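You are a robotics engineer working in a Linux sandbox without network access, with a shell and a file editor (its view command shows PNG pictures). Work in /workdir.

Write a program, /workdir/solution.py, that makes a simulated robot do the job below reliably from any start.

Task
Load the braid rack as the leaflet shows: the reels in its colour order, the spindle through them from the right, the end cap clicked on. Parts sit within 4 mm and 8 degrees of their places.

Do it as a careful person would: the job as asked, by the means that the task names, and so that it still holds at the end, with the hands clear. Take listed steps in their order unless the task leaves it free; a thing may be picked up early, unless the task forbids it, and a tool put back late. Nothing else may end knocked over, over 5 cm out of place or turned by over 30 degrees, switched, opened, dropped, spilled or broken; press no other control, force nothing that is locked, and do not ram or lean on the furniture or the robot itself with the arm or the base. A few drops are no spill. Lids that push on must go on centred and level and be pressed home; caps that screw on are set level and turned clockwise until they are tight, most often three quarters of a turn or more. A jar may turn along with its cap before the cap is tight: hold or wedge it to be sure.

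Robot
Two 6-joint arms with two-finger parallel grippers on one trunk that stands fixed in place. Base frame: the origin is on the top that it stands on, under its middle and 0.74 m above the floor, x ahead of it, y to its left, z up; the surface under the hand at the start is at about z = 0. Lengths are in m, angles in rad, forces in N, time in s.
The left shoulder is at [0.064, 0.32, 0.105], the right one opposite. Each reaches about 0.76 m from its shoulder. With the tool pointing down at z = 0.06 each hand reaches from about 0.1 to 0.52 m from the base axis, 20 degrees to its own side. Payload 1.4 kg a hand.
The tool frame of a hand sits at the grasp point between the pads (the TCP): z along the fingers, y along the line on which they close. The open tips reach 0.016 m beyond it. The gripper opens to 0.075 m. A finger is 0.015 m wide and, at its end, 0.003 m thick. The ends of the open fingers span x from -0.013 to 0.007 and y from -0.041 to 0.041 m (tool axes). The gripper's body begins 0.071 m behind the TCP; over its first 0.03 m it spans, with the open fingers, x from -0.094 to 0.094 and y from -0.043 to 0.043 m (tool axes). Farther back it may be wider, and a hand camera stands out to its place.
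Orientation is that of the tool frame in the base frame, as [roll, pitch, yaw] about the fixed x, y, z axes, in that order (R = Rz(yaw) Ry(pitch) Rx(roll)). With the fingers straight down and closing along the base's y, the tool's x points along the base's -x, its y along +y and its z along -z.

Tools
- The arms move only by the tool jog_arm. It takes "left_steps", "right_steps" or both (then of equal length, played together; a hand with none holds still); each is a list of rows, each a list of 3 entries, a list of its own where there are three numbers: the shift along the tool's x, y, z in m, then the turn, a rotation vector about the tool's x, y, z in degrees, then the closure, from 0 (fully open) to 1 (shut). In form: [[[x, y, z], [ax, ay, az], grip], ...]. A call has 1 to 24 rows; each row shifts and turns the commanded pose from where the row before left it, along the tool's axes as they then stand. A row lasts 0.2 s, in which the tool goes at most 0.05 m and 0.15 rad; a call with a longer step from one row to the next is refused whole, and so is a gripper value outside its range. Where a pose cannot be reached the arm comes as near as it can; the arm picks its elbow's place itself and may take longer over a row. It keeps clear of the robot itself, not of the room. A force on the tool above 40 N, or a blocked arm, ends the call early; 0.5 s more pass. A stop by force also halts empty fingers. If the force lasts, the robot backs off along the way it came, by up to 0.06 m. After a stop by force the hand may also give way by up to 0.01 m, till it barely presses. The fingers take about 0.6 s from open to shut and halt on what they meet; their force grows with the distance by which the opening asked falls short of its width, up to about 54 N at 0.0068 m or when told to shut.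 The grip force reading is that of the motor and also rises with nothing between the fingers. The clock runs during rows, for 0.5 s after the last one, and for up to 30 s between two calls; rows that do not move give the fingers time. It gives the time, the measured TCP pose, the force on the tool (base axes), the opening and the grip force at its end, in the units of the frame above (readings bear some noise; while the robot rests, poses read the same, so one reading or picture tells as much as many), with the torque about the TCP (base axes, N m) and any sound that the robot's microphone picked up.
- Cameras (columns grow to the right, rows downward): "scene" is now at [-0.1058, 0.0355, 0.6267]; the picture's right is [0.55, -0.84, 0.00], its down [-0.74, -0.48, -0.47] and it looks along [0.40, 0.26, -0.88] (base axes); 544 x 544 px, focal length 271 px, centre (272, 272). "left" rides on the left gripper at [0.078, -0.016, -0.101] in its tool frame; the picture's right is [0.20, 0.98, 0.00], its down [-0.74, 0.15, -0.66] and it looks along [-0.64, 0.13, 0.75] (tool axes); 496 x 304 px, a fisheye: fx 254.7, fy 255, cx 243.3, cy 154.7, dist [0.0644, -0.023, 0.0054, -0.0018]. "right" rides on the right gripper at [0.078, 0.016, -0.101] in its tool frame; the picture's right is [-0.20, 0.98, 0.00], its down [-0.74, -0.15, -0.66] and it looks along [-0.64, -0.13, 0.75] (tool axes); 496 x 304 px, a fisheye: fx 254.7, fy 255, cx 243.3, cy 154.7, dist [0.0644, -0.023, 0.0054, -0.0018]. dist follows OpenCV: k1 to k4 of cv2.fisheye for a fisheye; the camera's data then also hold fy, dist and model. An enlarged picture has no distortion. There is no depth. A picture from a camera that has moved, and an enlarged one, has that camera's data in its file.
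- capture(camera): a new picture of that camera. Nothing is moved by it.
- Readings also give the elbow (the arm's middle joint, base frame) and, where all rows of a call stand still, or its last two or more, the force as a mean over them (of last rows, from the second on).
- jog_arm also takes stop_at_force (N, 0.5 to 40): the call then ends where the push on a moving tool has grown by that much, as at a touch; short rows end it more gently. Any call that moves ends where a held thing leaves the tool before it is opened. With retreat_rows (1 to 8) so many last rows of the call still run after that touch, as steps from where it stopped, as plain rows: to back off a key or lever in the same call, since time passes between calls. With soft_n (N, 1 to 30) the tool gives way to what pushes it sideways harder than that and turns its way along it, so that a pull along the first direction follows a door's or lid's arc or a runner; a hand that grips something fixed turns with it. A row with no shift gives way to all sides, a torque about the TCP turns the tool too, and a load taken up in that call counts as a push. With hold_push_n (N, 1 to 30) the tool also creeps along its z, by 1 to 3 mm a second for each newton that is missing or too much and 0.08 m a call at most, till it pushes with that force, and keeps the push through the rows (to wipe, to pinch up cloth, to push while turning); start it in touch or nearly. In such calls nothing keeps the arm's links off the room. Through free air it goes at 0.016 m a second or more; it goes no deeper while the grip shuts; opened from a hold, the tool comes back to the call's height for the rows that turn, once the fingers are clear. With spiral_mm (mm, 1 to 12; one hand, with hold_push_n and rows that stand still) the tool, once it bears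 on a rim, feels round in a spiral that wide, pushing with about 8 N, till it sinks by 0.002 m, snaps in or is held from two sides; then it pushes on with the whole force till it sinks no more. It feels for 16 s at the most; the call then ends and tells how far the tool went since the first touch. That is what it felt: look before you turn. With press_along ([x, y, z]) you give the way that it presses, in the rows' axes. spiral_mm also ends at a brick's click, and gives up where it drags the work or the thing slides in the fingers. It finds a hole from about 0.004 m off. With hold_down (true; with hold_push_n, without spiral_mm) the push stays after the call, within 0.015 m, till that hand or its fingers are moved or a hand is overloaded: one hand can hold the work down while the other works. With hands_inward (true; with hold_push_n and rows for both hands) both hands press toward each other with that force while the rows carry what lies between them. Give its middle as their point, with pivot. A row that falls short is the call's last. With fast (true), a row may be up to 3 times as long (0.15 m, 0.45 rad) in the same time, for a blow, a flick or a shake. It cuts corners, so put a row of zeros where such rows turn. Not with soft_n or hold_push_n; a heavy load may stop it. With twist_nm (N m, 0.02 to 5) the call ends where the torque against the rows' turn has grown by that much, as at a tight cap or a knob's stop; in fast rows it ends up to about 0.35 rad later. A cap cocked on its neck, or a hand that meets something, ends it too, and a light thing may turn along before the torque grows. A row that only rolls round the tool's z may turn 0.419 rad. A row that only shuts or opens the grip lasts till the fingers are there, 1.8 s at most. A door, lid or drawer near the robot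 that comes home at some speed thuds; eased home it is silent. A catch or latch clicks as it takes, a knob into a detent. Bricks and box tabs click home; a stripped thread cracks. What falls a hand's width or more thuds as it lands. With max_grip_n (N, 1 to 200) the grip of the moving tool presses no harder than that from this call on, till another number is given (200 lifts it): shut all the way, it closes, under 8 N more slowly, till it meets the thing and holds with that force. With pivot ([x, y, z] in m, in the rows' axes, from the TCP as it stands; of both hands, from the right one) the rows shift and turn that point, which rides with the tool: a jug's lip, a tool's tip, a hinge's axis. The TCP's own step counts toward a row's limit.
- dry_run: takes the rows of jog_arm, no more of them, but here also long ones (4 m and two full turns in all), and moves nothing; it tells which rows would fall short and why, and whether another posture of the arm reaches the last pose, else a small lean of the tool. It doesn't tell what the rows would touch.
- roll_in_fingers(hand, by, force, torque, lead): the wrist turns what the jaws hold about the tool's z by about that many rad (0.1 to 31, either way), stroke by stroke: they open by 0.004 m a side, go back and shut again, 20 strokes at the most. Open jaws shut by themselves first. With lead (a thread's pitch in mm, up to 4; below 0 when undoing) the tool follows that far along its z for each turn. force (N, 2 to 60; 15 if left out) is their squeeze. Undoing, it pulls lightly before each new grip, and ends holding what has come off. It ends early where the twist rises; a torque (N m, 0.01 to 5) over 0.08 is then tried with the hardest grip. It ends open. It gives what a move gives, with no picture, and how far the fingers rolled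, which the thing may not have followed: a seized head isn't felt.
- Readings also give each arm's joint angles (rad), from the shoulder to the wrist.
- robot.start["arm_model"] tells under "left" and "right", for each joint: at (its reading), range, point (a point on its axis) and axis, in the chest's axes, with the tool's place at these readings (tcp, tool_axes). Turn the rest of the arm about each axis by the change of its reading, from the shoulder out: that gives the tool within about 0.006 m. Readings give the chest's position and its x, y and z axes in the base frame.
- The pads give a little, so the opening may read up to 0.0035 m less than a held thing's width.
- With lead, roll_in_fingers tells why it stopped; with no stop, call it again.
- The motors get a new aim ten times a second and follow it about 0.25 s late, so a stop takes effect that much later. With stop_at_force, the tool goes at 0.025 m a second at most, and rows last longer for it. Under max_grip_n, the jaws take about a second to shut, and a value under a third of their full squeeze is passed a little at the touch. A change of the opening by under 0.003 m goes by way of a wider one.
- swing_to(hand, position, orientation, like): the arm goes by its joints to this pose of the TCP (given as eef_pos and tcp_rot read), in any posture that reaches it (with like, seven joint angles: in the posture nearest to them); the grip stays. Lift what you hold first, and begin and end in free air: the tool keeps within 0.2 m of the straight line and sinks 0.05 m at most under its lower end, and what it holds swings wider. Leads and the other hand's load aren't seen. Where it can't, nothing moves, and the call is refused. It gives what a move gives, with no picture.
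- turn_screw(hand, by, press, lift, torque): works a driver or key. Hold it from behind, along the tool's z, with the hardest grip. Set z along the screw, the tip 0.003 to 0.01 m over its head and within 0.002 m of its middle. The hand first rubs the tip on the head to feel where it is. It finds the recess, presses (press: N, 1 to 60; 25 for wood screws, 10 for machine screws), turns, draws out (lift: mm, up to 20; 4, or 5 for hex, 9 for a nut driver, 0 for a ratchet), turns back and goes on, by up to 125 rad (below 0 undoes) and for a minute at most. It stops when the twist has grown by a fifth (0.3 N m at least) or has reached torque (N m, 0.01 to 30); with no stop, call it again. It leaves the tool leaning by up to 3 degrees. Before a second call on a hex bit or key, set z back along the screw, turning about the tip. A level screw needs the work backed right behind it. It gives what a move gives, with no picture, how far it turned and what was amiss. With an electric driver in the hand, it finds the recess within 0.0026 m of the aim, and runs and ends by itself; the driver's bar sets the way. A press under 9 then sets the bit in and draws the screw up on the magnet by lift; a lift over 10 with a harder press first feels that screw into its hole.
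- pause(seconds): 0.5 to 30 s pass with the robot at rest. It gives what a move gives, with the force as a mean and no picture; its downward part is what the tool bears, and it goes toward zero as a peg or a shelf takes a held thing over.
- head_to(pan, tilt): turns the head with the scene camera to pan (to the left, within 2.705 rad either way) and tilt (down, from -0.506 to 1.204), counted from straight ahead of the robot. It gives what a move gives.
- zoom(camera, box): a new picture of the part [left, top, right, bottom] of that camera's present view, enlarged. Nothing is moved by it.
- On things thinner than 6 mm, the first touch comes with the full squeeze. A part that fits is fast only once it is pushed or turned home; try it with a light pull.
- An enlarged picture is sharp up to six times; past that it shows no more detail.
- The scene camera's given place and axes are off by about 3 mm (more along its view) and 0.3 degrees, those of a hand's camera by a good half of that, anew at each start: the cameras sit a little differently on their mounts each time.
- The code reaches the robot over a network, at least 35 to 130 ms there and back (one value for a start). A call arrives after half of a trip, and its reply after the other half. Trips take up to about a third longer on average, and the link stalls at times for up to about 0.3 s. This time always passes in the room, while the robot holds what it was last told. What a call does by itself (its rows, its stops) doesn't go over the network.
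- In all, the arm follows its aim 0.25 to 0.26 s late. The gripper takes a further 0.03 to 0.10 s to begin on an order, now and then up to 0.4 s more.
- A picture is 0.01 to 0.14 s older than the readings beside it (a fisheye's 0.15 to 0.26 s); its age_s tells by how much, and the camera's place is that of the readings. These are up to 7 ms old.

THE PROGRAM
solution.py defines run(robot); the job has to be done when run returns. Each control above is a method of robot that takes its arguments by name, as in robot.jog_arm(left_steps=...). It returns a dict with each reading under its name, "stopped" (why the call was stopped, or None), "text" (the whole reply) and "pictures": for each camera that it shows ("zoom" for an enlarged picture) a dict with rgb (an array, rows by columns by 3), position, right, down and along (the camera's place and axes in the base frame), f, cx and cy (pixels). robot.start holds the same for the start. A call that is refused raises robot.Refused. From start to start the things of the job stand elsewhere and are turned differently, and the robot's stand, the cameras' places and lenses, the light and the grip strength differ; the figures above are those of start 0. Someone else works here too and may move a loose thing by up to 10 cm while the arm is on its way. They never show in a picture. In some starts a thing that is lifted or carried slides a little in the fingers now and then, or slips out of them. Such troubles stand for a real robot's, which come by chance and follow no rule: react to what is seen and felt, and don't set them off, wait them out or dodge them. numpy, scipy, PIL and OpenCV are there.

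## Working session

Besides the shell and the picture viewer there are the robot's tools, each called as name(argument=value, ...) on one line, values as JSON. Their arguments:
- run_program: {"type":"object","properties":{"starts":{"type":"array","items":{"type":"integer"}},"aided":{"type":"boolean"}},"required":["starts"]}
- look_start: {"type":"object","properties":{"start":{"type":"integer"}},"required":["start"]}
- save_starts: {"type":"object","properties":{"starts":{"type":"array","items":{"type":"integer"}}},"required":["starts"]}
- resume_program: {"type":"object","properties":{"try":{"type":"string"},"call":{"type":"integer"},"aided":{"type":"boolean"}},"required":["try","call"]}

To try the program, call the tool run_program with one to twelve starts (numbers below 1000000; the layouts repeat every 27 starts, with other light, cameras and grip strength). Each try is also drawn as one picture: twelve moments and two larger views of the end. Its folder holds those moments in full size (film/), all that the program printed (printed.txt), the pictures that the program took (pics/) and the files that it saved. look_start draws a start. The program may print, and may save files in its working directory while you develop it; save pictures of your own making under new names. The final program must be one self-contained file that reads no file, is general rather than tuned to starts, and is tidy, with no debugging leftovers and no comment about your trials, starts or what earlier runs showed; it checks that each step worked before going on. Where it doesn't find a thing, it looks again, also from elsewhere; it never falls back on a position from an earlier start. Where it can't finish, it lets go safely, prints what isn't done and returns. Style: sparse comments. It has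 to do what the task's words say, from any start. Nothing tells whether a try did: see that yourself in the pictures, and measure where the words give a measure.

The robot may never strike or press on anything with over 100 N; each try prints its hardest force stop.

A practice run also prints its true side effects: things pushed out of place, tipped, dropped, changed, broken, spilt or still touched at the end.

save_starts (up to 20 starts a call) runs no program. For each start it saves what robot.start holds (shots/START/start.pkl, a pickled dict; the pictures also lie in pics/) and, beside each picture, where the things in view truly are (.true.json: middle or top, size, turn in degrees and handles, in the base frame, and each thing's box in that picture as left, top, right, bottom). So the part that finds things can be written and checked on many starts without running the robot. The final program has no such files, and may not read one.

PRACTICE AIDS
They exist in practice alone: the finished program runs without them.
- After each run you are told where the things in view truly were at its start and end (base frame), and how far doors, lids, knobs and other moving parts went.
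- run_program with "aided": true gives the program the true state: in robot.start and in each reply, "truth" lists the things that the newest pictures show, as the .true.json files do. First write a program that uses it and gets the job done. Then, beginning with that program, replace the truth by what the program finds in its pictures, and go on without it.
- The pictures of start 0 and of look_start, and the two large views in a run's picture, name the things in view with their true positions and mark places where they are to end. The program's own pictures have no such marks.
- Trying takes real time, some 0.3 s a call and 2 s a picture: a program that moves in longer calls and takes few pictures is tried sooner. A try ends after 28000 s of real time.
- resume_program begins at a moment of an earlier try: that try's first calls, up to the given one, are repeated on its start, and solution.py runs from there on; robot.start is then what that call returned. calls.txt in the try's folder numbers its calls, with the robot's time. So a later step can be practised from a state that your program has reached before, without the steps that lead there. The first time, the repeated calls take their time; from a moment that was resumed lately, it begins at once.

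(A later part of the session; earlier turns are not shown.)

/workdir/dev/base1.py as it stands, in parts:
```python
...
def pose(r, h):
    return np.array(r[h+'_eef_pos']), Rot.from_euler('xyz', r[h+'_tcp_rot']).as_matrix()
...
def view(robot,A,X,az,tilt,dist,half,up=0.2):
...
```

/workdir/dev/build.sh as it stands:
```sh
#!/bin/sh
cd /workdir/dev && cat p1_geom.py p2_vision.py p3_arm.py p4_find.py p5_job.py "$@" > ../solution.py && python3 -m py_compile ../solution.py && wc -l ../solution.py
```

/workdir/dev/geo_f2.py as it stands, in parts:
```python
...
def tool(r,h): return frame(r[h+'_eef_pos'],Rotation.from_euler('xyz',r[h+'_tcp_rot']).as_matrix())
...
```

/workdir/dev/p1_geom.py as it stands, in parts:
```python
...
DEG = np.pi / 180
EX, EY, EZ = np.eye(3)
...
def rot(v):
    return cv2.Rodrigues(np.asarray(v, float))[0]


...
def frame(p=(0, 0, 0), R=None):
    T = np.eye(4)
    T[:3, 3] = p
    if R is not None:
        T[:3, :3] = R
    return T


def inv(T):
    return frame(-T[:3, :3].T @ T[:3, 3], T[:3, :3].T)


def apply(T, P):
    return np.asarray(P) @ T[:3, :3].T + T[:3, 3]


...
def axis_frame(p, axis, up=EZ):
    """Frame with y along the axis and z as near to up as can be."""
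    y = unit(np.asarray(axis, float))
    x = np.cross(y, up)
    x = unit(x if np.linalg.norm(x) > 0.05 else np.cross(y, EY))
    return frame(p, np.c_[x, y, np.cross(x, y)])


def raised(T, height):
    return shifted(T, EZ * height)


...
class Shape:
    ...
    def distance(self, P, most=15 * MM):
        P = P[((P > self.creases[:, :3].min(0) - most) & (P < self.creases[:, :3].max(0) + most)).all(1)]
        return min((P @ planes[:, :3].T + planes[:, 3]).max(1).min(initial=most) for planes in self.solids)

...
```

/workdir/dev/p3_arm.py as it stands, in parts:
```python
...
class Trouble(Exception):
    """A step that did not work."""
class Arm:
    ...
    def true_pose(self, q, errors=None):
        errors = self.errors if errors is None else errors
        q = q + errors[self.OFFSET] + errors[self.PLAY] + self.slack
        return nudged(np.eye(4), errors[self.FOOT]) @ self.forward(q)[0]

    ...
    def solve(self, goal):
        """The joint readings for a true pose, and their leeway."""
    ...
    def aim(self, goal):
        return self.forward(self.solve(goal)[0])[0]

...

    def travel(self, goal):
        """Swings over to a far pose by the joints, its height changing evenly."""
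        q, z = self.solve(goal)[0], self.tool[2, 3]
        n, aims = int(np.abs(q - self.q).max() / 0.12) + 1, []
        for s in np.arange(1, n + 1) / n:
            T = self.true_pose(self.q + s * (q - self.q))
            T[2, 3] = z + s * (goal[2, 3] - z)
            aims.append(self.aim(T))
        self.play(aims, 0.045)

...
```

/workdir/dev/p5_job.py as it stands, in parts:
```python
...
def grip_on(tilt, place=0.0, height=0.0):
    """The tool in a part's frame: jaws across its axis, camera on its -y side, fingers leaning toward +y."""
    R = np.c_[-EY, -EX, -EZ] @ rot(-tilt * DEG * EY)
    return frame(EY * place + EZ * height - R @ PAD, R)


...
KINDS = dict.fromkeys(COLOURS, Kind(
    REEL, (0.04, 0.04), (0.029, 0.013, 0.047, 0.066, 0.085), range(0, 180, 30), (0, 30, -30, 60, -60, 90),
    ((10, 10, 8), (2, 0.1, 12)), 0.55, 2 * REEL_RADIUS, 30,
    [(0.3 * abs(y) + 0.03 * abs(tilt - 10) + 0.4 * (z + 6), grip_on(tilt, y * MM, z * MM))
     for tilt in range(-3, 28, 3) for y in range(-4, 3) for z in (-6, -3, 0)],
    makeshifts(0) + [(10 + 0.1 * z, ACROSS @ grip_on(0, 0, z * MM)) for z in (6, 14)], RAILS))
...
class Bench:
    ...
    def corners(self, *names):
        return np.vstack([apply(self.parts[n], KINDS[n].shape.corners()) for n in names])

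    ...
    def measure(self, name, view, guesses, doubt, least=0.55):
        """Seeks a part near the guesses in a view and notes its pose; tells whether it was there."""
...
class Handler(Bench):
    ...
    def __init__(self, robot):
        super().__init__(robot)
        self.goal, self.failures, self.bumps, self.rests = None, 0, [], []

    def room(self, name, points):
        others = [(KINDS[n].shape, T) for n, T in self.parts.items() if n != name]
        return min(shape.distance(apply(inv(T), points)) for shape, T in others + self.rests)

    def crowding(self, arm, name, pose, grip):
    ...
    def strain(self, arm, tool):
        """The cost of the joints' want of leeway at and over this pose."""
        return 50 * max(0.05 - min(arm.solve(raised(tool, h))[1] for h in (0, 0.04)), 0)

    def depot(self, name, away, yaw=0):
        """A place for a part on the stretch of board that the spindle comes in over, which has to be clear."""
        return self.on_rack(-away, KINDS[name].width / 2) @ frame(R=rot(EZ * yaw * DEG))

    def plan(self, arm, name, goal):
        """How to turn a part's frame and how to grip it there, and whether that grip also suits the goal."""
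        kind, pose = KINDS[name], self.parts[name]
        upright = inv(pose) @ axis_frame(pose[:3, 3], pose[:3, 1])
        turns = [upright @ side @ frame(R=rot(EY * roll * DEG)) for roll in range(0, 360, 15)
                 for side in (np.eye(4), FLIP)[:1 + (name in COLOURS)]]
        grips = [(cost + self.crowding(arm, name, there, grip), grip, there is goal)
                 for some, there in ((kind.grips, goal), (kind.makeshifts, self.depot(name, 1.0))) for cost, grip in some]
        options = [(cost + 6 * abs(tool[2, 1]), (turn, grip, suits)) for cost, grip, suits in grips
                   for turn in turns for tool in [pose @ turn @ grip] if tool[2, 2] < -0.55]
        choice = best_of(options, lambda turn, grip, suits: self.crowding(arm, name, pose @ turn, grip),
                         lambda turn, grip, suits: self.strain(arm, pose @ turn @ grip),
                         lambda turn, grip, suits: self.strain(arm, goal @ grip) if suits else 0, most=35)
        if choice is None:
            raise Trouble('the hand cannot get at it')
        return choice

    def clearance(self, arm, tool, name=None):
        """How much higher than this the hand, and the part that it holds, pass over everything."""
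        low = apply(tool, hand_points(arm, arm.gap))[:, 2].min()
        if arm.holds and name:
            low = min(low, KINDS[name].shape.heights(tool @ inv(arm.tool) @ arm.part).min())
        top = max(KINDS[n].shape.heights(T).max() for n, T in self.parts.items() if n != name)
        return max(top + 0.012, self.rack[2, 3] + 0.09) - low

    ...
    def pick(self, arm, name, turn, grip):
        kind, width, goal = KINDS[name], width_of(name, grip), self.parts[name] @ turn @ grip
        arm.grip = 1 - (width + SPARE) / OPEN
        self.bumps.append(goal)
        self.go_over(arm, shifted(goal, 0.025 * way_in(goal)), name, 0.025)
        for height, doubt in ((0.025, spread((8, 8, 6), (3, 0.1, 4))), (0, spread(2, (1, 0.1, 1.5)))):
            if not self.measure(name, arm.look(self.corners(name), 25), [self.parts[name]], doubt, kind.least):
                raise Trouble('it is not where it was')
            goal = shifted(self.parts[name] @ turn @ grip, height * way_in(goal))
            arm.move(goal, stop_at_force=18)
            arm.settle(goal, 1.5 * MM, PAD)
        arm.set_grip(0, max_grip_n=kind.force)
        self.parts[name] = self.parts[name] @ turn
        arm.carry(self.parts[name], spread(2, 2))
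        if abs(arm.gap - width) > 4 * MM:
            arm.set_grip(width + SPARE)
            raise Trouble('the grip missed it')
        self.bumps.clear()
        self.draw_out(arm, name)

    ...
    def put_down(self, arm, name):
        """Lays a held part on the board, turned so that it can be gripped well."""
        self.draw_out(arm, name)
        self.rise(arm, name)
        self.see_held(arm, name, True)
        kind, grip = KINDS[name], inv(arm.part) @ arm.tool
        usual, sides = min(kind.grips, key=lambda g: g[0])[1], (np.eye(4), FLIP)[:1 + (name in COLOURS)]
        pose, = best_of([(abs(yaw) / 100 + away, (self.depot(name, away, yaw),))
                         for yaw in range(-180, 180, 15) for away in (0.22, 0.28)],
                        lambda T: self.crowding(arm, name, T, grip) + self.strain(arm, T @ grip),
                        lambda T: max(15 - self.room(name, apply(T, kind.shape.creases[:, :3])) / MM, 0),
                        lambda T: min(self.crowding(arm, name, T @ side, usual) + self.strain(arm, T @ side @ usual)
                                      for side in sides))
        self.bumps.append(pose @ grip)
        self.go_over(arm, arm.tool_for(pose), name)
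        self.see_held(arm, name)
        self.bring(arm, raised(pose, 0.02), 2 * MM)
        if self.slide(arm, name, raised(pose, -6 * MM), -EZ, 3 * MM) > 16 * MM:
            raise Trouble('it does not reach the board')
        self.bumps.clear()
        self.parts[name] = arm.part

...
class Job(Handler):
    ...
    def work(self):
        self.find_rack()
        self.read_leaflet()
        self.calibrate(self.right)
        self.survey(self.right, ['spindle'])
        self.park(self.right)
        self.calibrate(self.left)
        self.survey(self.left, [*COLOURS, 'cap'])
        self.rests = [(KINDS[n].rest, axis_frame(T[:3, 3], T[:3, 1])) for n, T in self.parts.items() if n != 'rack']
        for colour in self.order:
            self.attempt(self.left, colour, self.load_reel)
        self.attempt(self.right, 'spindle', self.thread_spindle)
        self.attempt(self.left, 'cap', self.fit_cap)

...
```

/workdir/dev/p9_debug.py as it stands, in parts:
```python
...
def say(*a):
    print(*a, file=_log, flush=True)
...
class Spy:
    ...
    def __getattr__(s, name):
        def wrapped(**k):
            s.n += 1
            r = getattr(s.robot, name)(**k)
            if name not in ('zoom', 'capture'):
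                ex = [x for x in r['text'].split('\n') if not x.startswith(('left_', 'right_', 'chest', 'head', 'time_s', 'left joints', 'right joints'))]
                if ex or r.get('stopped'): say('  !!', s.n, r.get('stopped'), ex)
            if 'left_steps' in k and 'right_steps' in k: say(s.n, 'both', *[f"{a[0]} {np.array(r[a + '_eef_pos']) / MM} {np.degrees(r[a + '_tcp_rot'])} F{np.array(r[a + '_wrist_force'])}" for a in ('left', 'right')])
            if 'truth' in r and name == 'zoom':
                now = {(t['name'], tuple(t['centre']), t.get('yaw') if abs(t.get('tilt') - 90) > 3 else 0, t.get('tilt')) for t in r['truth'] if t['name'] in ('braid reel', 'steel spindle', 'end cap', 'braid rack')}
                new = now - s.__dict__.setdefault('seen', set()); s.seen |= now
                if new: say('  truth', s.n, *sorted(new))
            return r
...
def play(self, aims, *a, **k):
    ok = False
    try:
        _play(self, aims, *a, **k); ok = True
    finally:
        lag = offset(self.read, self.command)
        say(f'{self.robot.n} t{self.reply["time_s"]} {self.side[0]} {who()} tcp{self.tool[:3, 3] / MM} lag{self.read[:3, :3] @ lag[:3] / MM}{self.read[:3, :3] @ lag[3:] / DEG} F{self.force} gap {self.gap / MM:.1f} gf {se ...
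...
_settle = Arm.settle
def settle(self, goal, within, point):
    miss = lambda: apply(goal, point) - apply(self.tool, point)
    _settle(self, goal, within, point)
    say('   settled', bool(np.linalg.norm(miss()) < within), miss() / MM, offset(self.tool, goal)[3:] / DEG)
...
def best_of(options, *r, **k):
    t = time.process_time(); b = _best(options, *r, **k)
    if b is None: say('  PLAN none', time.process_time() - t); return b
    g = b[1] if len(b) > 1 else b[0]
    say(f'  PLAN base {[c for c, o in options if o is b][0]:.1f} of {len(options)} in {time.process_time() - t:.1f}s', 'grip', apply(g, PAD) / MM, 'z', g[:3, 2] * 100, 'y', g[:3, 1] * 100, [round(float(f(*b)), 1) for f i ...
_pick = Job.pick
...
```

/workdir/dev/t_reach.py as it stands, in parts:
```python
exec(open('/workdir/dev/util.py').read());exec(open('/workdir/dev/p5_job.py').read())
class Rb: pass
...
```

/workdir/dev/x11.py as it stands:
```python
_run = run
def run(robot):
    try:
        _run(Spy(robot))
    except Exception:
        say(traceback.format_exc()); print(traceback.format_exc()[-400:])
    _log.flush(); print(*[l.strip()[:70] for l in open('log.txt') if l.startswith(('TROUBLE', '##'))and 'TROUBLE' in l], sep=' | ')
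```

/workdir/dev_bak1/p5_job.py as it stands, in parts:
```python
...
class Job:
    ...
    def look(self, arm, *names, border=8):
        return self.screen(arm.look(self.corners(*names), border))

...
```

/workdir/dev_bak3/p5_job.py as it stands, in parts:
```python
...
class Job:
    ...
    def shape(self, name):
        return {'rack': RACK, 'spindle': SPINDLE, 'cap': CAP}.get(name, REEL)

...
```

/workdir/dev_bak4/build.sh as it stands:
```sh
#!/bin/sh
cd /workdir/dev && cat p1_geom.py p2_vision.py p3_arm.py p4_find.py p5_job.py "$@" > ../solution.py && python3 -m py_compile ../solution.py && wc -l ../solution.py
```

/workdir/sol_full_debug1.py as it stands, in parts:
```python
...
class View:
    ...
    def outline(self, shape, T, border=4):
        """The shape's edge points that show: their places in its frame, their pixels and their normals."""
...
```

run_program(starts=[105,106,109], aided=true)

```text
start 105: the program ran to its end; ended at 120 s after 40 calls; force stops 0; side effects: none; picture: runs/033_start105/film.png
truly, at the start (base frame, m): braid reel middle [0.289, 0.475, 0.041], turned 145.0 degrees; braid reel middle [0.289, 0.64, 0.041], turned 145.0 degrees; braid reel middle [0.289, 0.42, 0.041], turned 145.0 degrees; braid reel middle [0.289, 0.585, 0.041], turned 145.0 degrees; braid reel middle [0.289, 0.53, 0.041], turned 145.0 degrees; steel spindle middle [0.154, 0.025, 0.037], turned -83.0 degrees; end cap middle [0.154, 0.45, 0.033], turned 90.0 degrees; fabric bolt middle [0.414, -0.31, 0.02], turned -89.0 degrees; fabric bolt middle [0.414, 0.81, 0.02], turned -91.0 degrees; braid board middle [0.239, 0.25, 0.02], turned -90.0 degrees; braid rack middle [0.259, 0.25, 0.046], turned -90.0 degrees
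truly, at the end (base frame, m): braid reel middle [0.289, 0.475, 0.041], turned 145.0 degrees; braid reel middle [0.289, 0.64, 0.041], turned 145.0 degrees; braid reel middle [0.289, 0.42, 0.041], turned 145.0 degrees; braid reel middle [0.289, 0.585, 0.041], turned 145.0 degrees; braid reel middle [0.289, 0.53, 0.041], turned 145.0 degrees; steel spindle middle [0.154, 0.025, 0.037], turned -83.0 degrees; end cap middle [0.154, 0.45, 0.033], turned 90.0 degrees; fabric bolt middle [0.414, -0.31, 0.02], turned -89.0 degrees; fabric bolt middle [0.414, 0.81, 0.02], turned -91.0 degrees; braid rack middle [0.259, 0.25, 0.046], turned -90.0 degrees; braid board middle [0.239, 0.25, 0.02], turned -90.0 degrees; braid leaflet middle [0.523, 0.253, 0.133], turned -77.0 degrees
tempt
    checkpoint(self, name); return _attempt(self, arm, name, step)
    ~~~~~~~~~~^^^^^^^^^^^^
  File "solution.py", line 1504, in checkpoint
    pickle.dump(st, open(f'ck_{name}.pkl', 'wb')); say('##### checkpoint', name, 'call', job.robot.n)
    ~~~~~~~~~~~^^^^^^^^^^^^^^^^^^^^^^^^^^^^^^^^^^
_pickle.PicklingError: Can't pickle <class '<run_path>.Shape'>: import of module '<run_path>' failed

start 106: the program ran to its end; ended at 110 s after 39 calls; force stops 0; side effects: none; picture: runs/033_start106/film.png
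truly, at the start (base frame, m): braid reel middle [0.289, 0.475, 0.041], turned 145.0 degrees; braid reel middle [0.289, 0.64, 0.041], turned 145.0 degrees; braid reel middle [0.289, 0.42, 0.041], turned 145.0 degrees; braid reel middle [0.289, 0.585, 0.041], turned 145.0 degrees; braid reel middle [0.289, 0.53, 0.041], turned 145.0 degrees; steel spindle middle [0.154, 0.025, 0.037], turned -83.0 degrees; end cap middle [0.154, 0.45, 0.033], turned 90.0 degrees; fabric bolt middle [0.414, -0.31, 0.02], turned -89.0 degrees; fabric bolt middle [0.414, 0.81, 0.02], turned -91.0 degrees; braid board middle [0.239, 0.25, 0.02], turned -90.0 degrees; braid rack middle [0.259, 0.25, 0.046], turned -90.0 degrees
truly, at the end (base frame, m): braid reel middle [0.289, 0.475, 0.041], turned 145.0 degrees; braid reel middle [0.289, 0.64, 0.041], turned 145.0 degrees; braid reel middle [0.289, 0.42, 0.041], turned 145.0 degrees; braid reel middle [0.289, 0.585, 0.041], turned 145.0 degrees; braid reel middle [0.289, 0.53, 0.041], turned 145.0 degrees; steel spindle middle [0.154, 0.025, 0.037], turned -83.0 degrees; end cap middle [0.154, 0.45, 0.033], turned 90.0 degrees; fabric bolt middle [0.414, -0.31, 0.02], turned -89.0 degrees; fabric bolt middle [0.414, 0.81, 0.02], turned -91.0 degrees; braid rack middle [0.259, 0.25, 0.046], turned -90.0 degrees; braid board middle [0.239, 0.25, 0.02], turned -90.0 degrees; braid leaflet middle [0.538, 0.278, 0.133], turned -97.0 degrees
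tempt
    checkpoint(self, name); return _attempt(self, arm, name, step)
    ~~~~~~~~~~^^^^^^^^^^^^
  File "solution.py", line 1504, in checkpoint
    pickle.dump(st, open(f'ck_{name}.pkl', 'wb')); say('##### checkpoint', name, 'call', job.robot.n)
    ~~~~~~~~~~~^^^^^^^^^^^^^^^^^^^^^^^^^^^^^^^^^^
_pickle.PicklingError: Can't pickle <class '<run_path>.Shape'>: import of module '<run_path>' failed

start 109: the program ran to its end; ended at 120 s after 40 calls; force stops 0; side effects: none; picture: runs/033_start109/film.png
truly, at the start (base frame, m): braid reel middle [0.289, 0.475, 0.041], turned 145.0 degrees; braid reel middle [0.289, 0.64, 0.041], turned 145.0 degrees; braid reel middle [0.289, 0.42, 0.041], turned 145.0 degrees; braid reel middle [0.289, 0.585, 0.041], turned 145.0 degrees; braid reel middle [0.289, 0.53, 0.041], turned 145.0 degrees; steel spindle middle [0.154, 0.025, 0.037], turned -83.0 degrees; end cap middle [0.154, 0.45, 0.033], turned 90.0 degrees; fabric bolt middle [0.414, -0.31, 0.02], turned -89.0 degrees; fabric bolt middle [0.414, 0.81, 0.02], turned -91.0 degrees; braid board middle [0.239, 0.25, 0.02], turned -90.0 degrees; braid rack middle [0.259, 0.25, 0.046], turned -90.0 degrees
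truly, at the end (base frame, m): braid reel middle [0.289, 0.475, 0.041], turned 145.0 degrees; braid reel middle [0.289, 0.64, 0.041], turned 145.0 degrees; braid reel middle [0.289, 0.42, 0.041], turned 145.0 degrees; braid reel middle [0.289, 0.585, 0.041], turned 145.0 degrees; braid reel middle [0.289, 0.53, 0.041], turned 145.0 degrees; steel spindle middle [0.154, 0.025, 0.037], turned -83.0 degrees; end cap middle [0.154, 0.45, 0.033], turned 90.0 degrees; fabric bolt middle [0.414, -0.31, 0.02], turned -89.0 degrees; fabric bolt middle [0.414, 0.81, 0.02], turned -91.0 degrees; braid leaflet middle [0.528, 0.341, 0.133], turned -102.0 degrees; braid rack middle [0.259, 0.25, 0.046], turned -90.0 degrees; braid board middle [0.239, 0.25, 0.02], turned -90.0 degrees
tempt
    checkpoint(self, name); return _attempt(self, arm, name, step)
    ~~~~~~~~~~^^^^^^^^^^^^
  File "solution.py", line 1504, in checkpoint
    pickle.dump(st, open(f'ck_{name}.pkl', 'wb')); say('##### checkpoint', name, 'call', job.robot.n)
    ~~~~~~~~~~~^^^^^^^^^^^^^^^^^^^^^^^^^^^^^^^^^^
_pickle.PicklingError: Can't pickle <class '<run_path>.Shape'>: import of module '<run_path>' failed
```

```bash
cd /workdir; python3 - <<'E'
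def rep(a,b):
    global s
    assert s.count(a)==1,(a,s.count(a)); s=s.replace(a,b)
p='dev/p5_job.py'; s=open(p).read()
rep("= None, 0, [], []","= None, 0, [], {}")
rep("""        return min(shape.distance(apply(inv(T), points)) for shape, T in others + self.rests)
""","""        rests = [(KINDS[n].rest, T) for n, T in self.rests.items()]
        return min(shape.distance(apply(inv(T), points)) for shape, T in others + rests)
""")
rep("[(KINDS[n].rest, axis_frame(T[:3, 3], T[:3, 1])) for n, T in self.parts.items() if n != 'rack']","{n: axis_frame(T[:3, 3], T[:3, 1]) for n, T in self.parts.items() if n != 'rack'}")
open(p,'w').write(s)
E
dev/build.sh p9_debug.py x15.py x11.py
```

```text
1554 ../solution.py
```

run_program(starts=[105,106,109], aided=true)

```text
start 105: the program ran to its end; ended at 908 s after 469 calls; force stops 0; side effects: none; picture: runs/034_start105/film.png
truly, at the start (base frame, m): braid reel middle [0.289, 0.475, 0.041], turned 145.0 degrees; braid reel middle [0.289, 0.64, 0.041], turned 145.0 degrees; braid reel middle [0.289, 0.42, 0.041], turned 145.0 degrees; braid reel middle [0.289, 0.585, 0.041], turned 145.0 degrees; braid reel middle [0.289, 0.53, 0.041], turned 145.0 degrees; steel spindle middle [0.154, 0.025, 0.037], turned -83.0 degrees; end cap middle [0.154, 0.45, 0.033], turned 90.0 degrees; fabric bolt middle [0.414, -0.31, 0.02], turned -89.0 degrees; fabric bolt middle [0.414, 0.81, 0.02], turned -91.0 degrees; braid board middle [0.239, 0.25, 0.02], turned -90.0 degrees; braid rack middle [0.259, 0.25, 0.046], turned -90.0 degrees
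truly, at the end (base frame, m): braid reel middle [0.259, 0.314, 0.057], turned -180.0 degrees; braid reel middle [0.259, 0.283, 0.057], turned -180.0 degrees; braid reel middle [0.259, 0.251, 0.057], turned -180.0 degrees; braid reel middle [0.259, 0.221, 0.057], turned -180.0 degrees; braid reel middle [0.259, 0.19, 0.057], turned 0.0 degrees; steel spindle middle [0.26, 0.245, 0.057], turned 0.0 degrees; end cap middle [0.26, 0.354, 0.057], turned 0.0 degrees; fabric bolt middle [0.414, -0.31, 0.02], turned -89.0 degrees; braid rack middle [0.259, 0.251, 0.046], turned -90.0 degrees; braid board middle [0.239, 0.25, 0.02], turned -90.0 degrees; braid leaflet middle [0.525, 0.254, 0.133], turned -77.0 degrees; fabric bolt middle [0.414, 0.81, 0.02], turned -91.0 degrees
TROUBLE dropped on purpose play<move<bring<load_reel | TROUBLE dropped on purpose play<move<bring<load_reel | TROUBLE dropped on purpose play<move<bring<load_reel | TROUBLE dropped on purpose play<move<rise<go_over | TROUBLE dropped on purpose play<travel<go_over<fetch | TROUBLE a move ended early: stopped in row 3 (left hand): the force on | TROUBLE it lies badly fetch<load_reel<attempt<attempt | TROUBLE dropped on purpose play<travel<go_over<fetch | TROUBLE dropped on purpose play<travel<go_over<fetch

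start 106: the program ran to its end; ended at 1101 s after 570 calls; force stops 0; side effects: none; picture: runs/034_start106/film.png
truly, at the start (base frame, m): braid reel middle [0.289, 0.475, 0.041], turned 145.0 degrees; braid reel middle [0.289, 0.64, 0.041], turned 145.0 degrees; braid reel middle [0.289, 0.42, 0.041], turned 145.0 degrees; braid reel middle [0.289, 0.585, 0.041], turned 145.0 degrees; braid reel middle [0.289, 0.53, 0.041], turned 145.0 degrees; steel spindle middle [0.154, 0.025, 0.037], turned -83.0 degrees; end cap middle [0.154, 0.45, 0.033], turned 90.0 degrees; fabric bolt middle [0.414, -0.31, 0.02], turned -89.0 degrees; fabric bolt middle [0.414, 0.81, 0.02], turned -91.0 degrees; braid board middle [0.239, 0.25, 0.02], turned -90.0 degrees; braid rack middle [0.259, 0.25, 0.046], turned -90.0 degrees
truly, at the end (base frame, m): braid reel middle [0.259, 0.312, 0.057], turned -180.0 degrees; braid reel middle [0.259, 0.282, 0.058], turned 0.0 degrees; braid reel middle [0.259, 0.251, 0.057], turned -180.0 degrees; braid reel middle [0.259, 0.22, 0.057], turned 0.0 degrees; braid reel middle [0.259, 0.189, 0.057], turned 0.0 degrees; steel spindle middle [0.259, 0.243, 0.057], turned -180.0 degrees; end cap middle [0.202, 0.351, 0.024], turned -91.0 degrees; fabric bolt middle [0.414, -0.31, 0.02], turned -89.0 degrees; braid rack middle [0.259, 0.251, 0.046], turned -90.0 degrees; braid board middle [0.239, 0.25, 0.02], turned -90.0 degrees; braid leaflet middle [0.555, 0.277, 0.133], turned -96.0 degrees; fabric bolt middle [0.414, 0.81, 0.02], turned -91.0 degrees
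Not done: cap (cap: a move ended early: out of reach)
TROUBLE dropped on purpose play<move<rise<go_over | TROUBLE dropped on purpose play<travel<go_over<fetch | TROUBLE it is not where it was pick<pick<pick<fetch | TROUBLE it lies badly fetch<load_reel<attempt<attempt | TROUBLE a move ended early: stopped in row 14 (left hand): the held th | TROUBLE it lies badly fetch<load_reel<attempt<attempt | TROUBLE dropped on purpose play<settle<settle<bring | TROUBLE dropped on purpose play<settle<settle<bring | TROUBLE dropped on purpose play<travel<go_over<fetch | TROUBLE dropped on purpose play<travel<go_over<fetch | TROUBLE dropped on purpose play<travel<go_over<fetch | TROUBLE a move ended early: out of reach follow<play<play<play | TROUBLE a move ended early: out of reach follow<play<play<play | TROUBLE a move ended early: out of reach follow<play<play<play | TROUBLE a move ended early: out of reach follow<play<play<play | TROUBLE a move ended early: out of reach follow<play<play<play | TROUBLE a move ended early: out of reach follow<play<play<play | TROUBLE a move ended early: out of reach follow<play<play<play | TROUBLE a move ended early: out of reach follow<play<play<play | TROUBLE a move ended early: out of reach follow<play<play<play | TROUBLE cap: a move ended early: out of reach attempt<attempt<work

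start 109: the program ran to its end; ended at 1296 s after 617 calls; force stops 0; side effects: none; picture: runs/034_start109/film.png
truly, at the start (base frame, m): braid reel middle [0.289, 0.475, 0.041], turned 145.0 degrees; braid reel middle [0.289, 0.64, 0.041], turned 145.0 degrees; braid reel middle [0.289, 0.42, 0.041], turned 145.0 degrees; braid reel middle [0.289, 0.585, 0.041], turned 145.0 degrees; braid reel middle [0.289, 0.53, 0.041], turned 145.0 degrees; steel spindle middle [0.154, 0.025, 0.037], turned -83.0 degrees; end cap middle [0.154, 0.45, 0.033], turned 90.0 degrees; fabric bolt middle [0.414, -0.31, 0.02], turned -89.0 degrees; fabric bolt middle [0.414, 0.81, 0.02], turned -91.0 degrees; braid board middle [0.239, 0.25, 0.02], turned -90.0 degrees; braid rack middle [0.259, 0.25, 0.046], turned -90.0 degrees
truly, at the end (base frame, m): braid reel middle [0.258, 0.313, 0.057], turned 0.0 degrees; braid reel middle [0.258, 0.282, 0.057], turned 0.0 degrees; braid reel middle [0.258, 0.25, 0.057], turned 0.0 degrees; braid reel middle [0.259, 0.22, 0.057], turned -180.0 degrees; braid reel middle [0.259, 0.187, 0.057], turned -180.0 degrees; steel spindle middle [0.259, 0.243, 0.057], turned 1.0 degrees; end cap middle [0.257, 0.352, 0.057], turned 1.0 degrees; fabric bolt middle [0.414, -0.31, 0.02], turned -89.0 degrees; braid rack middle [0.258, 0.25, 0.046], turned -90.0 degrees; braid board middle [0.238, 0.25, 0.02], turned -90.0 degrees; braid leaflet middle [0.528, 0.341, 0.133], turned -102.0 degrees; fabric bolt middle [0.414, 0.81, 0.02], turned -91.0 degrees
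TROUBLE dropped on purpose play<travel<go_over<fetch | TROUBLE it is not where it was pick<pick<pick<fetch | TROUBLE it lies badly fetch<load_reel<attempt<attempt | TROUBLE dropped on purpose play<travel<go_over<fetch | TROUBLE it is not where it was pick<pick<pick<fetch | TROUBLE it is not where it was pick<pick<pick<fetch | TROUBLE it is not where it was pick<pick<pick<fetch | TROUBLE it is not where it was pick<pick<pick<fetch | TROUBLE it lies badly fetch<load_reel<attempt<attempt | TROUBLE dropped on purpose play<travel<go_over<fetch | TROUBLE it lies badly fetch<load_reel<attempt<attempt | TROUBLE dropped on purpose play<move<rise<go_over | TROUBLE dropped on purpose play<move<rise<go_over | TROUBLE dropped on purpose play<travel<go_over<fetch | TROUBLE dropped on purpose play<travel<go_over<fetch | TROUBLE the grip missed it pick<pick<pick<fetch
```

```bash
cd /workdir; n=$(grep -n 'checkpoint cap' runs/034_start106/log.txt | cut -d: -f1); dev/sg.sh 034_start106 $((n+12)) $((n+60)) '!!|PICK|PLAN|DROP|travel|move' | cut -c1-200;  grep -m2 '!!.*reach' runs/034_start106/log.txt | cut -c1-600
```

```text
769:509 l move<rise<go_over tcp[153.3 449 121.7] lag[-0.2 1.1 2] F[1.1 0.3 -1.2] gap 22.9
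770:DROPPED at [219.8 413.5 122]
771:TROUBLE dropped on purpose travel<go_over<fetch
781:PLAN base 11.0 of 681 in 0.7s grip [0 -4 3] z [0 25.9 -96.6] y [-100 0 0] [0.0, 0.0, 0.0]
782:PICK cap [203.4 348.1 27] ax[-92.4 0.9] tool z [27.4 -1.1 -96.2] y [4.1 99.9 -0]
783:519 l travel<go_over<pick tcp[193.8 346.4 118.3] lag[0.7 1 -0.3] F[-0.1 -0.7 0.6] gap 46.1
786:!! 521 None ["left hand out of reach, approached as far as the arm can: row 2 (row 2: the arm would meet the robot's body; short by 0.005 m and 0.0 ra
787:TROUBLE out of reach follow
788:522 l move<pick tcp[194.6 349.5 92.7] lag[-0.5 -0.2 0.9] F[-1.2 0.3 -0.4] gap 46.1 STOPPED
790:524 l move<rise<release tcp[197.6 350.6 118.2] lag[-2.2 -0.8 0.4] F[-1.1 -0.2 -1.8] gap 46.1
793:PLAN base 11.0 of 681 in 3.8s grip [0 0 0] z [0 50 -86.6] y [-100 0 0] [2.6, 0.9, 0.0]
794:PICK cap [204 351.8 21.7] ax[-91.3 -0.4] tool z [49.3 -1.1 -87] y [2.3 100 -0]
795:526 l travel<go_over<pick tcp[194 352.2 117.5] lag[2.5 -0.1 -0.4] F[0.1 -0.2 -0.3] gap 46.1
798:!! 528 None ["left hand out of reach, approached as far as the arm can: row 1 (row 1: the arm would meet the robot's body; short by 0.016 m and 0.0 ra
799:TROUBLE out of reach follow
800:529 l move<pick tcp[194.3 352.1 117.4] lag[0.2 -0 -0.1] F[0.4 0.2 0.5] gap 46.1 STOPPED
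804:PLAN base 11.0 of 681 in 4.3s grip [0 0 0] z [0 50 -86.6] y [-100 0 0] [10.6, 0.8, 0.0]
805:PICK cap [203.4 353.5 21.4] ax[-91.1 -0.6] tool z [49 -0.9 -87.2] y [1.8 100 -0]
806:!! 532 None ["left hand out of reach, approached as far as the arm can: row 1 (row 1: the arm would meet the robot's body; short by 0.002 m and 0.052 
807:TROUBLE out of reach follow
808:533 l travel<go_over<pick tcp[194.3 352.1 117.3] lag[0 0 0] F[0.6 0.5 0.4] gap 46.1 STOPPED
812:PLAN base 12.6 of 681 in 6.8s grip [-0 -4 3] z [0 25.9 -96.6] y [100 -0 0] [3.4, 6.8, 0.0]
813:PICK cap [203.5 353.5 21.4] ax[-91.1 -0.6] tool z [24.4 -25.5 -93.6] y [-1.5 -96.6 25.9]
814:!! 536 None ["left hand out of reach, approached as far as the arm can: row 2 (row 2: the arm would meet the robot's body; short by 0.003 m and 0.07 r
815:TROUBLE out of reach follow
  !! 521 None ["left hand out of reach, approached as far as the arm can: row 2 (row 2: the arm would meet the robot's body; short by 0.005 m and 0.0 rad)"]
  !! 528 None ["left hand out of reach, approached as far as the arm can: row 1 (row 1: the arm would meet the robot's body; short by 0.016 m and 0.0 rad)"]
```

```bash
cd /workdir; dev/sg.sh 034_start109 40 330 'PICK|DROP|TROUBLE|fit.*(pick|find_again)|truth' | grep -v 'fit.* share 0.[789]' | head -48
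```

```text
48:PICK red [288 475.3 40.9] ax[-0.2 0.3] tool z [0.1 41.1 -91.2] y [-100 0.3 0]
62:DROPPED at [279.6 332.8 128.8]
63:TROUBLE dropped on purpose travel<go_over<fetch
66:truth 56 (reel, (0.295, 0.364, 0.041), -107.0, 60)
67:fit042 reel call56 share 0.24 sup 11 d[1.6 -6.3 -11.1 0.3 0 0.5] at [288.1 469.3 29.2] ax[0.5 0.7]
68:fit043 reel call56 share 0.18 sup 9 d[-0.9 0.5 0.7 -0.1 -0 0.3] at [287.2 469.8 29.9] ax[0.8 0.6]
72:PICK red [304.9 373.5 24.1] ax[2.6 31.1] tool z [-1.3 27.6 -96.1] y [-99.9 -4.6 0]
75:fit047 reel call60 share 0.64 sup 53 d[0.1 -0 0.3 0.2 -0 -0.1] at [292.4 372.1 30.9] ax[2.4 31.6]
80:fit048 reel call64 share 0.49 sup 53 d[0.8 0.8 1 -1.1 -0 0.2] at [293.2 372.3 32.2] ax[2.6 30.5]
81:TROUBLE it is not where it was pick<pick<fetch
87:PICK red [293.3 365.2 40.1] ax[3.7 30.7] tool z [-0.1 1.3 -100] y [-99.8 -6.4 0]
99:TROUBLE it lies badly fetch<load_reel
102:truth 78 (reel, (0.296, 0.364, 0.13), -105.0, 59)
107:truth 80 (reel, (0.259, -0.024, 0.124), 178.0, 85)
124:truth 93 (reel, (0.262, -0.026, 0.039), 0, 90)
128:PICK red [256.3 -32.4 46.6] ax[-30.2 -1.6] tool z [-24.1 -41.3 -87.8] y [86.4 -50.3 -0]
144:truth 109 (reel, (0.261, 0.306, 0.126), 0, 89)
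151:truth 112 (reel, (0.259, 0.309, 0.111), 0, 90)
157:truth 115 (reel, (0.259, 0.309, 0.096), 0, 90)
166:truth 120 (reel, (0.259, 0.313, 0.077), 0, 90)
172:truth 123 (reel, (0.258, 0.313, 0.071), 0, 90)
179:truth 127 (reel, (0.258, 0.313, 0.059), 0, 90)
191:PICK yellow [286.5 640.8 43] ax[0 1.1] tool z [-0 42.4 -90.6] y [-100 -0.1 0]
198:fit080 reel call136 share 0.64 sup 68 d[-0.6 -0.9 -0.6 -0 -0 0.2] at [288.4 643.1 42.2] ax[0.2 1.3]
204:DROPPED at [315.1 330.3 125.8]
205:TROUBLE dropped on purpose travel<go_over<fetch
208:truth 146 (reel, (0.333, 0.326, 0.025), -110.0, 0)
209:fit081 reel call146 share 0.30 sup 11 d[-8.8 -5.7 -12.8 -0.3 -0 1.4] at [279.6 637.7 29.3] ax[1.6 1.1]
210:fit082 reel call146 share 0.23 sup 8 d[0.1 -0.1 -0.1 0 -0 0.1] at [279.7 637.6 29.2] ax[1.7 1.1]
214:PICK yellow [325.1 322.5 33.3] ax[-150.2 89.3] tool z [66.4 0.8 -74.7] y [0 100 1.1]
221:fit087 reel call153 share 0.00 sup 0 d[0 0 0 0 0 0] at [329.4 327 29.4] ax[-39.7 89.8]
222:TROUBLE it is not where it was pick<pick<fetch
228:PICK yellow [332.3 326.5 26.5] ax[102.8 89.6] tool z [67.4 0.1 -73.9] y [-0 100 0.1]
236:fit092 reel call162 share 0.00 sup 0 d[0 0 0 0 0 0] at [333.7 325.7 26.8] ax[88.3 89.3]
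... 92
```

```bash
cd /workdir; python3 - <<'E'
def rep(a,b):
    global s
    assert s.count(a)==1,(a,s.count(a)); s=s.replace(a,b)
def between(a,b,new):
    global s
    i=s.index(a); j=s.index(b,i); s=s[:i]+new+s[j:]
p='dev/p3_arm.py'; s=open(p).read()
between("    def travel(","    def settle(",'''    def route(self, goal, stride):
        """Aims that lead to a far pose by the joints, its height changing evenly."""
        q, z = self.solve(goal)[0], self.tool[2, 3]
        n, aims = int(np.abs(q - self.q).max() / stride) + 1, []
        for s in np.arange(1, n + 1) / n:
            T = self.true_pose(self.q + s * (q - self.q))
            T[2, 3] = z + s * (goal[2, 3] - z)
            aims.append(self.aim(T))
        return aims

    def travel(self, goal):
        self.play(self.route(goal, 0.12), 0.045)

    def gets_to(self, over, goal):
        """Whether the robot itself is out of the way, to one pose and down from there to another."""
        aims = [self.command, *self.route(over, 0.4), self.aim(goal)]
        rows = [[x[:3].tolist(), (x[3:] / DEG).tolist(), self.grip] for x in map(offset, aims, aims[1:])]
        return 'would meet' not in self.robot.dry_run(**{self.side + '_steps': rows})['text']

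''')
open(p,'w').write(s)
p='dev/p9_debug.py'; s=open(p).read()
rep("if name not in ('zoom', 'capture'):","if name == 'dry_run': say('  DRY', s.n, r['text'][:200].replace('\\n', ' '), list(r))\n            elif name not in ('zoom', 'capture'):")
open(p,'w').write(s)
E
cat > dev/x14.py <<'E'
def run(robot):
    robot = Spy(robot); job = Job(robot); arm = job.left
    for p, yaw, tilt in (((.203, .35, .024), -90, 15), ((.203, .35, .024), 90, 15), ((.203, .35, .024), -90, -10), ((.154, .45, .033), 0, -10), ((.259, .313, .057), 0, 27), ((.259, .03, .04), 0, 10), ((.399, -.25, .04), 0, 10)):
        goal = frame(p) @ frame(R=rot(EZ * yaw * DEG)) @ grip_on(tilt)
        print(arm.gets_to(raised(goal, 0.09), goal))
    print(robot.pause(seconds=0.5)['time_s'])
E
dev/build.sh p9_debug.py x14.py
```

```text
1534 ../solution.py
```

run_program(starts=[0], aided=true)

```text
start 0: the program ran to its end; ended at 2 s after 8 calls; force stops 0; side effects: none; picture: runs/035_start0/film.png
truly, at the start (base frame, m): braid reel middle [0.289, 0.475, 0.041], turned 145.0 degrees; braid reel middle [0.289, 0.64, 0.041], turned 145.0 degrees; braid reel middle [0.289, 0.42, 0.041], turned 145.0 degrees; braid reel middle [0.289, 0.585, 0.041], turned 145.0 degrees; braid reel middle [0.289, 0.53, 0.041], turned 145.0 degrees; steel spindle middle [0.154, 0.025, 0.037], turned -83.0 degrees; end cap middle [0.154, 0.45, 0.033], turned 90.0 degrees; fabric bolt middle [0.414, -0.31, 0.02], turned -89.0 degrees; fabric bolt middle [0.414, 0.81, 0.02], turned -91.0 degrees; braid board middle [0.239, 0.25, 0.02], turned -90.0 degrees; braid rack middle [0.259, 0.25, 0.046], turned -90.0 degrees
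truly, at the end (base frame, m): braid reel middle [0.289, 0.475, 0.041], turned 145.0 degrees; braid reel middle [0.289, 0.64, 0.041], turned 145.0 degrees; braid reel middle [0.289, 0.42, 0.041], turned 145.0 degrees; braid reel middle [0.289, 0.585, 0.041], turned 145.0 degrees; braid reel middle [0.289, 0.53, 0.041], turned 145.0 degrees; steel spindle middle [0.154, 0.025, 0.037], turned -83.0 degrees; end cap middle [0.154, 0.45, 0.033], turned 90.0 degrees; fabric bolt middle [0.414, -0.31, 0.02], turned -89.0 degrees; fabric bolt middle [0.414, 0.81, 0.02], turned -91.0 degrees; braid board middle [0.239, 0.25, 0.02], turned -90.0 degrees; braid rack middle [0.259, 0.25, 0.046], turned -90.0 degrees
False
False
True
True
True
True
True
2.2
```

```bash
cd /workdir; cat runs/035_start0/log.txt | cut -c1-330
```

```text
  DRY 1 left hand would fall short: row 4 (row 4: the arm would meet the robot's body; short by 0.065 m and 0.0 rad; no clear posture reaches the last pose from here; it does with the tool turned by [-0.506,  ['stopped', 'text', 'left hand would fall short', 'truth', 'pictures']
  DRY 2 left hand would fall short: row 10 (row 10: the arm would meet the robot's body; short by 0.065 m and 0.105 rad; no clear posture reaches the last pose from here; it does with the tool turned by [-0.2 ['stopped', 'text', 'left hand would fall short', 'truth', 'pictures']
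  DRY 3 every row is in reach ['stopped', 'text', 'every row is in reach', 'truth', 'pictures']
  DRY 4 every row is in reach ['stopped', 'text', 'every row is in reach', 'truth', 'pictures']
  DRY 5 every row is in reach ['stopped', 'text', 'every row is in reach', 'truth', 'pictures']
  DRY 6 every row is in reach ['stopped', 'text', 'every row is in reach', 'truth', 'pictures']
  DRY 7 every row is in reach ['stopped', 'text', 'every row is in reach', 'truth', 'pictures']
```

```bash
cd /workdir; python3 - <<'E'
def rep(a,b):
    global s
    assert s.count(a)==1,(a,s.count(a)); s=s.replace(a,b)
def between(a,b,new):
    global s
    i=s.index(a); j=s.index(b,i); s=s[:i]+new+s[j:]
p='dev/p5_job.py'; s=open(p).read()
rep('''    def depot(self''','''    def hindrance(self, arm, name, tool):
        """The cost of the robot's being in its own way to this pose."""
        return 0 if arm.gets_to(raised(tool, self.clearance(arm, tool, name)), tool) else 50

    def depot(self''')
rep("""self.strain(arm, goal @ grip) if suits else 0, most=35)""","""self.strain(arm, goal @ grip) if suits else 0,
                         lambda turn, grip, suits: self.hindrance(arm, name, pose @ turn @ grip), most=35)""")
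rep("""                                      for side in sides))""","""                                      for side in sides),
                        lambda T: self.hindrance(arm, name, T @ grip))""")
rep("""            if not self.measure(name, arm.look(self.corners(name), 25), [self.parts[name]], doubt, kind.least):
                raise Trouble('it is not where it was')
""","""            view = arm.look(self.corners(name), 25)
            seen = self.measure(name, view, [self.parts[name]], doubt, kind.least)
            if not seen and (height or len(view.outline(kind.shape, self.parts[name])[0]) > 60):
                raise Trouble('it is not where it was')
""")
open(p,'w').write(s)
p='dev/p9_debug.py'; s=open(p).read()
rep("say('  DRY', s.n, r['text'][:200].replace('\\n', ' '), list(r))","'every' in r['text'] or say('  DRY', s.n, r['text'][:120].replace('\\n', ' '))")
rep("[round(float(f(*b)), 1) for f in r])","[round(float(f(*b)), 1) for f in r[:-1]])")
open(p,'w').write(s)
E
sed -i "s/l.strip()\[:70\]/l.strip()[8:].replace('a move ended early: ','').replace('stopped in row','row').replace('dropped on purpose','DROP').split(' play<')[0][:42]/" dev/x11.py; cat dev/x11.py | tail -1
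dev/build.sh p9_debug.py x15.py x11.py
```

```text
    _log.flush(); print(*[l.strip()[8:].replace('a move ended early: ','').replace('stopped in row','row').replace('dropped on purpose','DROP').split(' play<')[0][:42] for l in open('log.txt') if l.startswith(('TROUBLE', '##'))and 'TROUBLE' in l], sep=' | ')
1572 ../solution.py
```

run_program(starts=[106,110,107], aided=true)

```text
start 106: the program ran to its end; ended at 1141 s after 716 calls; force stops 0; side effects: none; picture: runs/036_start106/film.png
truly, at the start (base frame, m): braid reel middle [0.289, 0.475, 0.041], turned 145.0 degrees; braid reel middle [0.289, 0.64, 0.041], turned 145.0 degrees; braid reel middle [0.289, 0.42, 0.041], turned 145.0 degrees; braid reel middle [0.289, 0.585, 0.041], turned 145.0 degrees; braid reel middle [0.289, 0.53, 0.041], turned 145.0 degrees; steel spindle middle [0.154, 0.025, 0.037], turned -83.0 degrees; end cap middle [0.154, 0.45, 0.033], turned 90.0 degrees; fabric bolt middle [0.414, -0.31, 0.02], turned -89.0 degrees; fabric bolt middle [0.414, 0.81, 0.02], turned -91.0 degrees; braid board middle [0.239, 0.25, 0.02], turned -90.0 degrees; braid rack middle [0.259, 0.25, 0.046], turned -90.0 degrees
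truly, at the end (base frame, m): braid reel middle [0.26, 0.313, 0.057], turned 0.0 degrees; braid reel middle [0.26, 0.283, 0.057], turned 180.0 degrees; braid reel middle [0.26, 0.251, 0.057], turned 180.0 degrees; braid reel middle [0.26, 0.22, 0.057], turned 180.0 degrees; braid reel middle [0.26, 0.19, 0.057], turned 180.0 degrees; steel spindle middle [0.261, 0.246, 0.057], turned 0.0 degrees; end cap middle [0.261, 0.355, 0.057], turned 180.0 degrees; fabric bolt middle [0.414, -0.31, 0.02], turned -89.0 degrees; braid rack middle [0.26, 0.251, 0.046], turned -90.0 degrees; braid board middle [0.239, 0.25, 0.02], turned -90.0 degrees; braid leaflet middle [0.538, 0.278, 0.133], turned -97.0 degrees; fabric bolt middle [0.414, 0.81, 0.02], turned -91.0 degrees
DROP | DROP | DROP | DROP | it lies badly fetch<load_reel<attempt<atte | row 9 (left hand): the held thing left the | it lies badly fetch<load_reel<attempt<atte | row 20 (left hand): the held thing left th | DROP | DROP | it has shifted in the fingers check_hold<c | DROP | the grip missed it pick<pick<pick<fetch

start 110: the program ran to its end; ended at 763 s after 459 calls; force stops 0; side effects: none; picture: runs/036_start110/film.png
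truly, at the start (base frame, m): braid reel middle [0.289, 0.475, 0.041], turned 145.0 degrees; braid reel middle [0.289, 0.64, 0.041], turned 145.0 degrees; braid reel middle [0.289, 0.42, 0.041], turned 145.0 degrees; braid reel middle [0.289, 0.585, 0.041], turned 145.0 degrees; braid reel middle [0.289, 0.53, 0.041], turned 145.0 degrees; steel spindle middle [0.154, 0.025, 0.037], turned -83.0 degrees; end cap middle [0.154, 0.45, 0.033], turned 90.0 degrees; fabric bolt middle [0.414, -0.31, 0.02], turned -89.0 degrees; fabric bolt middle [0.414, 0.81, 0.02], turned -91.0 degrees; braid board middle [0.239, 0.25, 0.02], turned -90.0 degrees; braid rack middle [0.259, 0.25, 0.046], turned -90.0 degrees
truly, at the end (base frame, m): braid reel middle [0.259, 0.314, 0.057], turned -180.0 degrees; braid reel middle [0.259, 0.283, 0.057], turned 0.0 degrees; braid reel middle [0.259, 0.252, 0.057], turned -180.0 degrees; braid reel middle [0.259, 0.221, 0.057], turned -180.0 degrees; braid reel middle [0.259, 0.188, 0.057], turned 0.0 degrees; steel spindle middle [0.259, 0.246, 0.057], turned -179.0 degrees; end cap middle [0.258, 0.354, 0.057], turned -180.0 degrees; fabric bolt middle [0.414, -0.31, 0.02], turned -89.0 degrees; braid rack middle [0.259, 0.251, 0.046], turned -90.0 degrees; braid board middle [0.239, 0.25, 0.02], turned -90.0 degrees; braid leaflet middle [0.543, 0.299, 0.133], turned -94.0 degrees; fabric bolt middle [0.414, 0.81, 0.02], turned -91.0 degrees
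DROP | row 2 (left hand): the force on the tool c | DROP | DROP | it lies badly fetch<load_reel<attempt<atte | DROP | DROP | DROP | DROP

start 107: the program ran to its end; ended at 4076 s after 1033 calls; force stops 0; side effects: rk cap on the floor; picture: runs/036_start107/film.png
truly, at the start (base frame, m): braid reel middle [0.289, 0.475, 0.041], turned 145.0 degrees; braid reel middle [0.289, 0.64, 0.041], turned 145.0 degrees; braid reel middle [0.289, 0.42, 0.041], turned 145.0 degrees; braid reel middle [0.289, 0.585, 0.041], turned 145.0 degrees; braid reel middle [0.289, 0.53, 0.041], turned 145.0 degrees; steel spindle middle [0.154, 0.025, 0.037], turned -83.0 degrees; end cap middle [0.154, 0.45, 0.033], turned 90.0 degrees; fabric bolt middle [0.414, -0.31, 0.02], turned -89.0 degrees; fabric bolt middle [0.414, 0.81, 0.02], turned -91.0 degrees; braid board middle [0.239, 0.25, 0.02], turned -90.0 degrees; braid rack middle [0.259, 0.25, 0.046], turned -90.0 degrees; braid leaflet middle [0.531, 0.133, 0.133], turned -85.0 degrees
truly, at the end (base frame, m): braid reel middle [0.259, 0.314, 0.057], turned -180.0 degrees; braid reel middle [0.259, 0.283, 0.057], turned -180.0 degrees; braid reel middle [0.259, 0.252, 0.057], turned -180.0 degrees; braid reel middle [0.259, 0.22, 0.057], turned -180.0 degrees; braid reel middle [0.26, 0.189, 0.057], turned -180.0 degrees; steel spindle middle [0.26, 0.246, 0.057], turned -180.0 degrees; fabric bolt middle [0.414, -0.31, 0.02], turned -89.0 degrees; braid rack middle [0.259, 0.251, 0.046], turned -90.0 degrees; braid board middle [0.239, 0.25, 0.02], turned -90.0 degrees; fabric bolt middle [0.414, 0.81, 0.02], turned -91.0 degrees
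Not done: cap (cap: it was not found)
DROP | it lies badly fetch<load_reel<attempt<atte | DROP | DROP | DROP | DROP | DROP | DROP | it was not found find_again<attempt<attemp | it was not found find_again<attempt<attemp | it was not found find_again<attempt<attemp | it was not found find_again<attempt<attemp | it was not found find_again<attempt<attemp | it was not found find_again<attempt<attemp | it was not found find_again<attempt<attemp | it was not found find_again<attempt<attemp | it was not found find_again<attempt<attemp | cap: it was not found attempt<attempt<work
```

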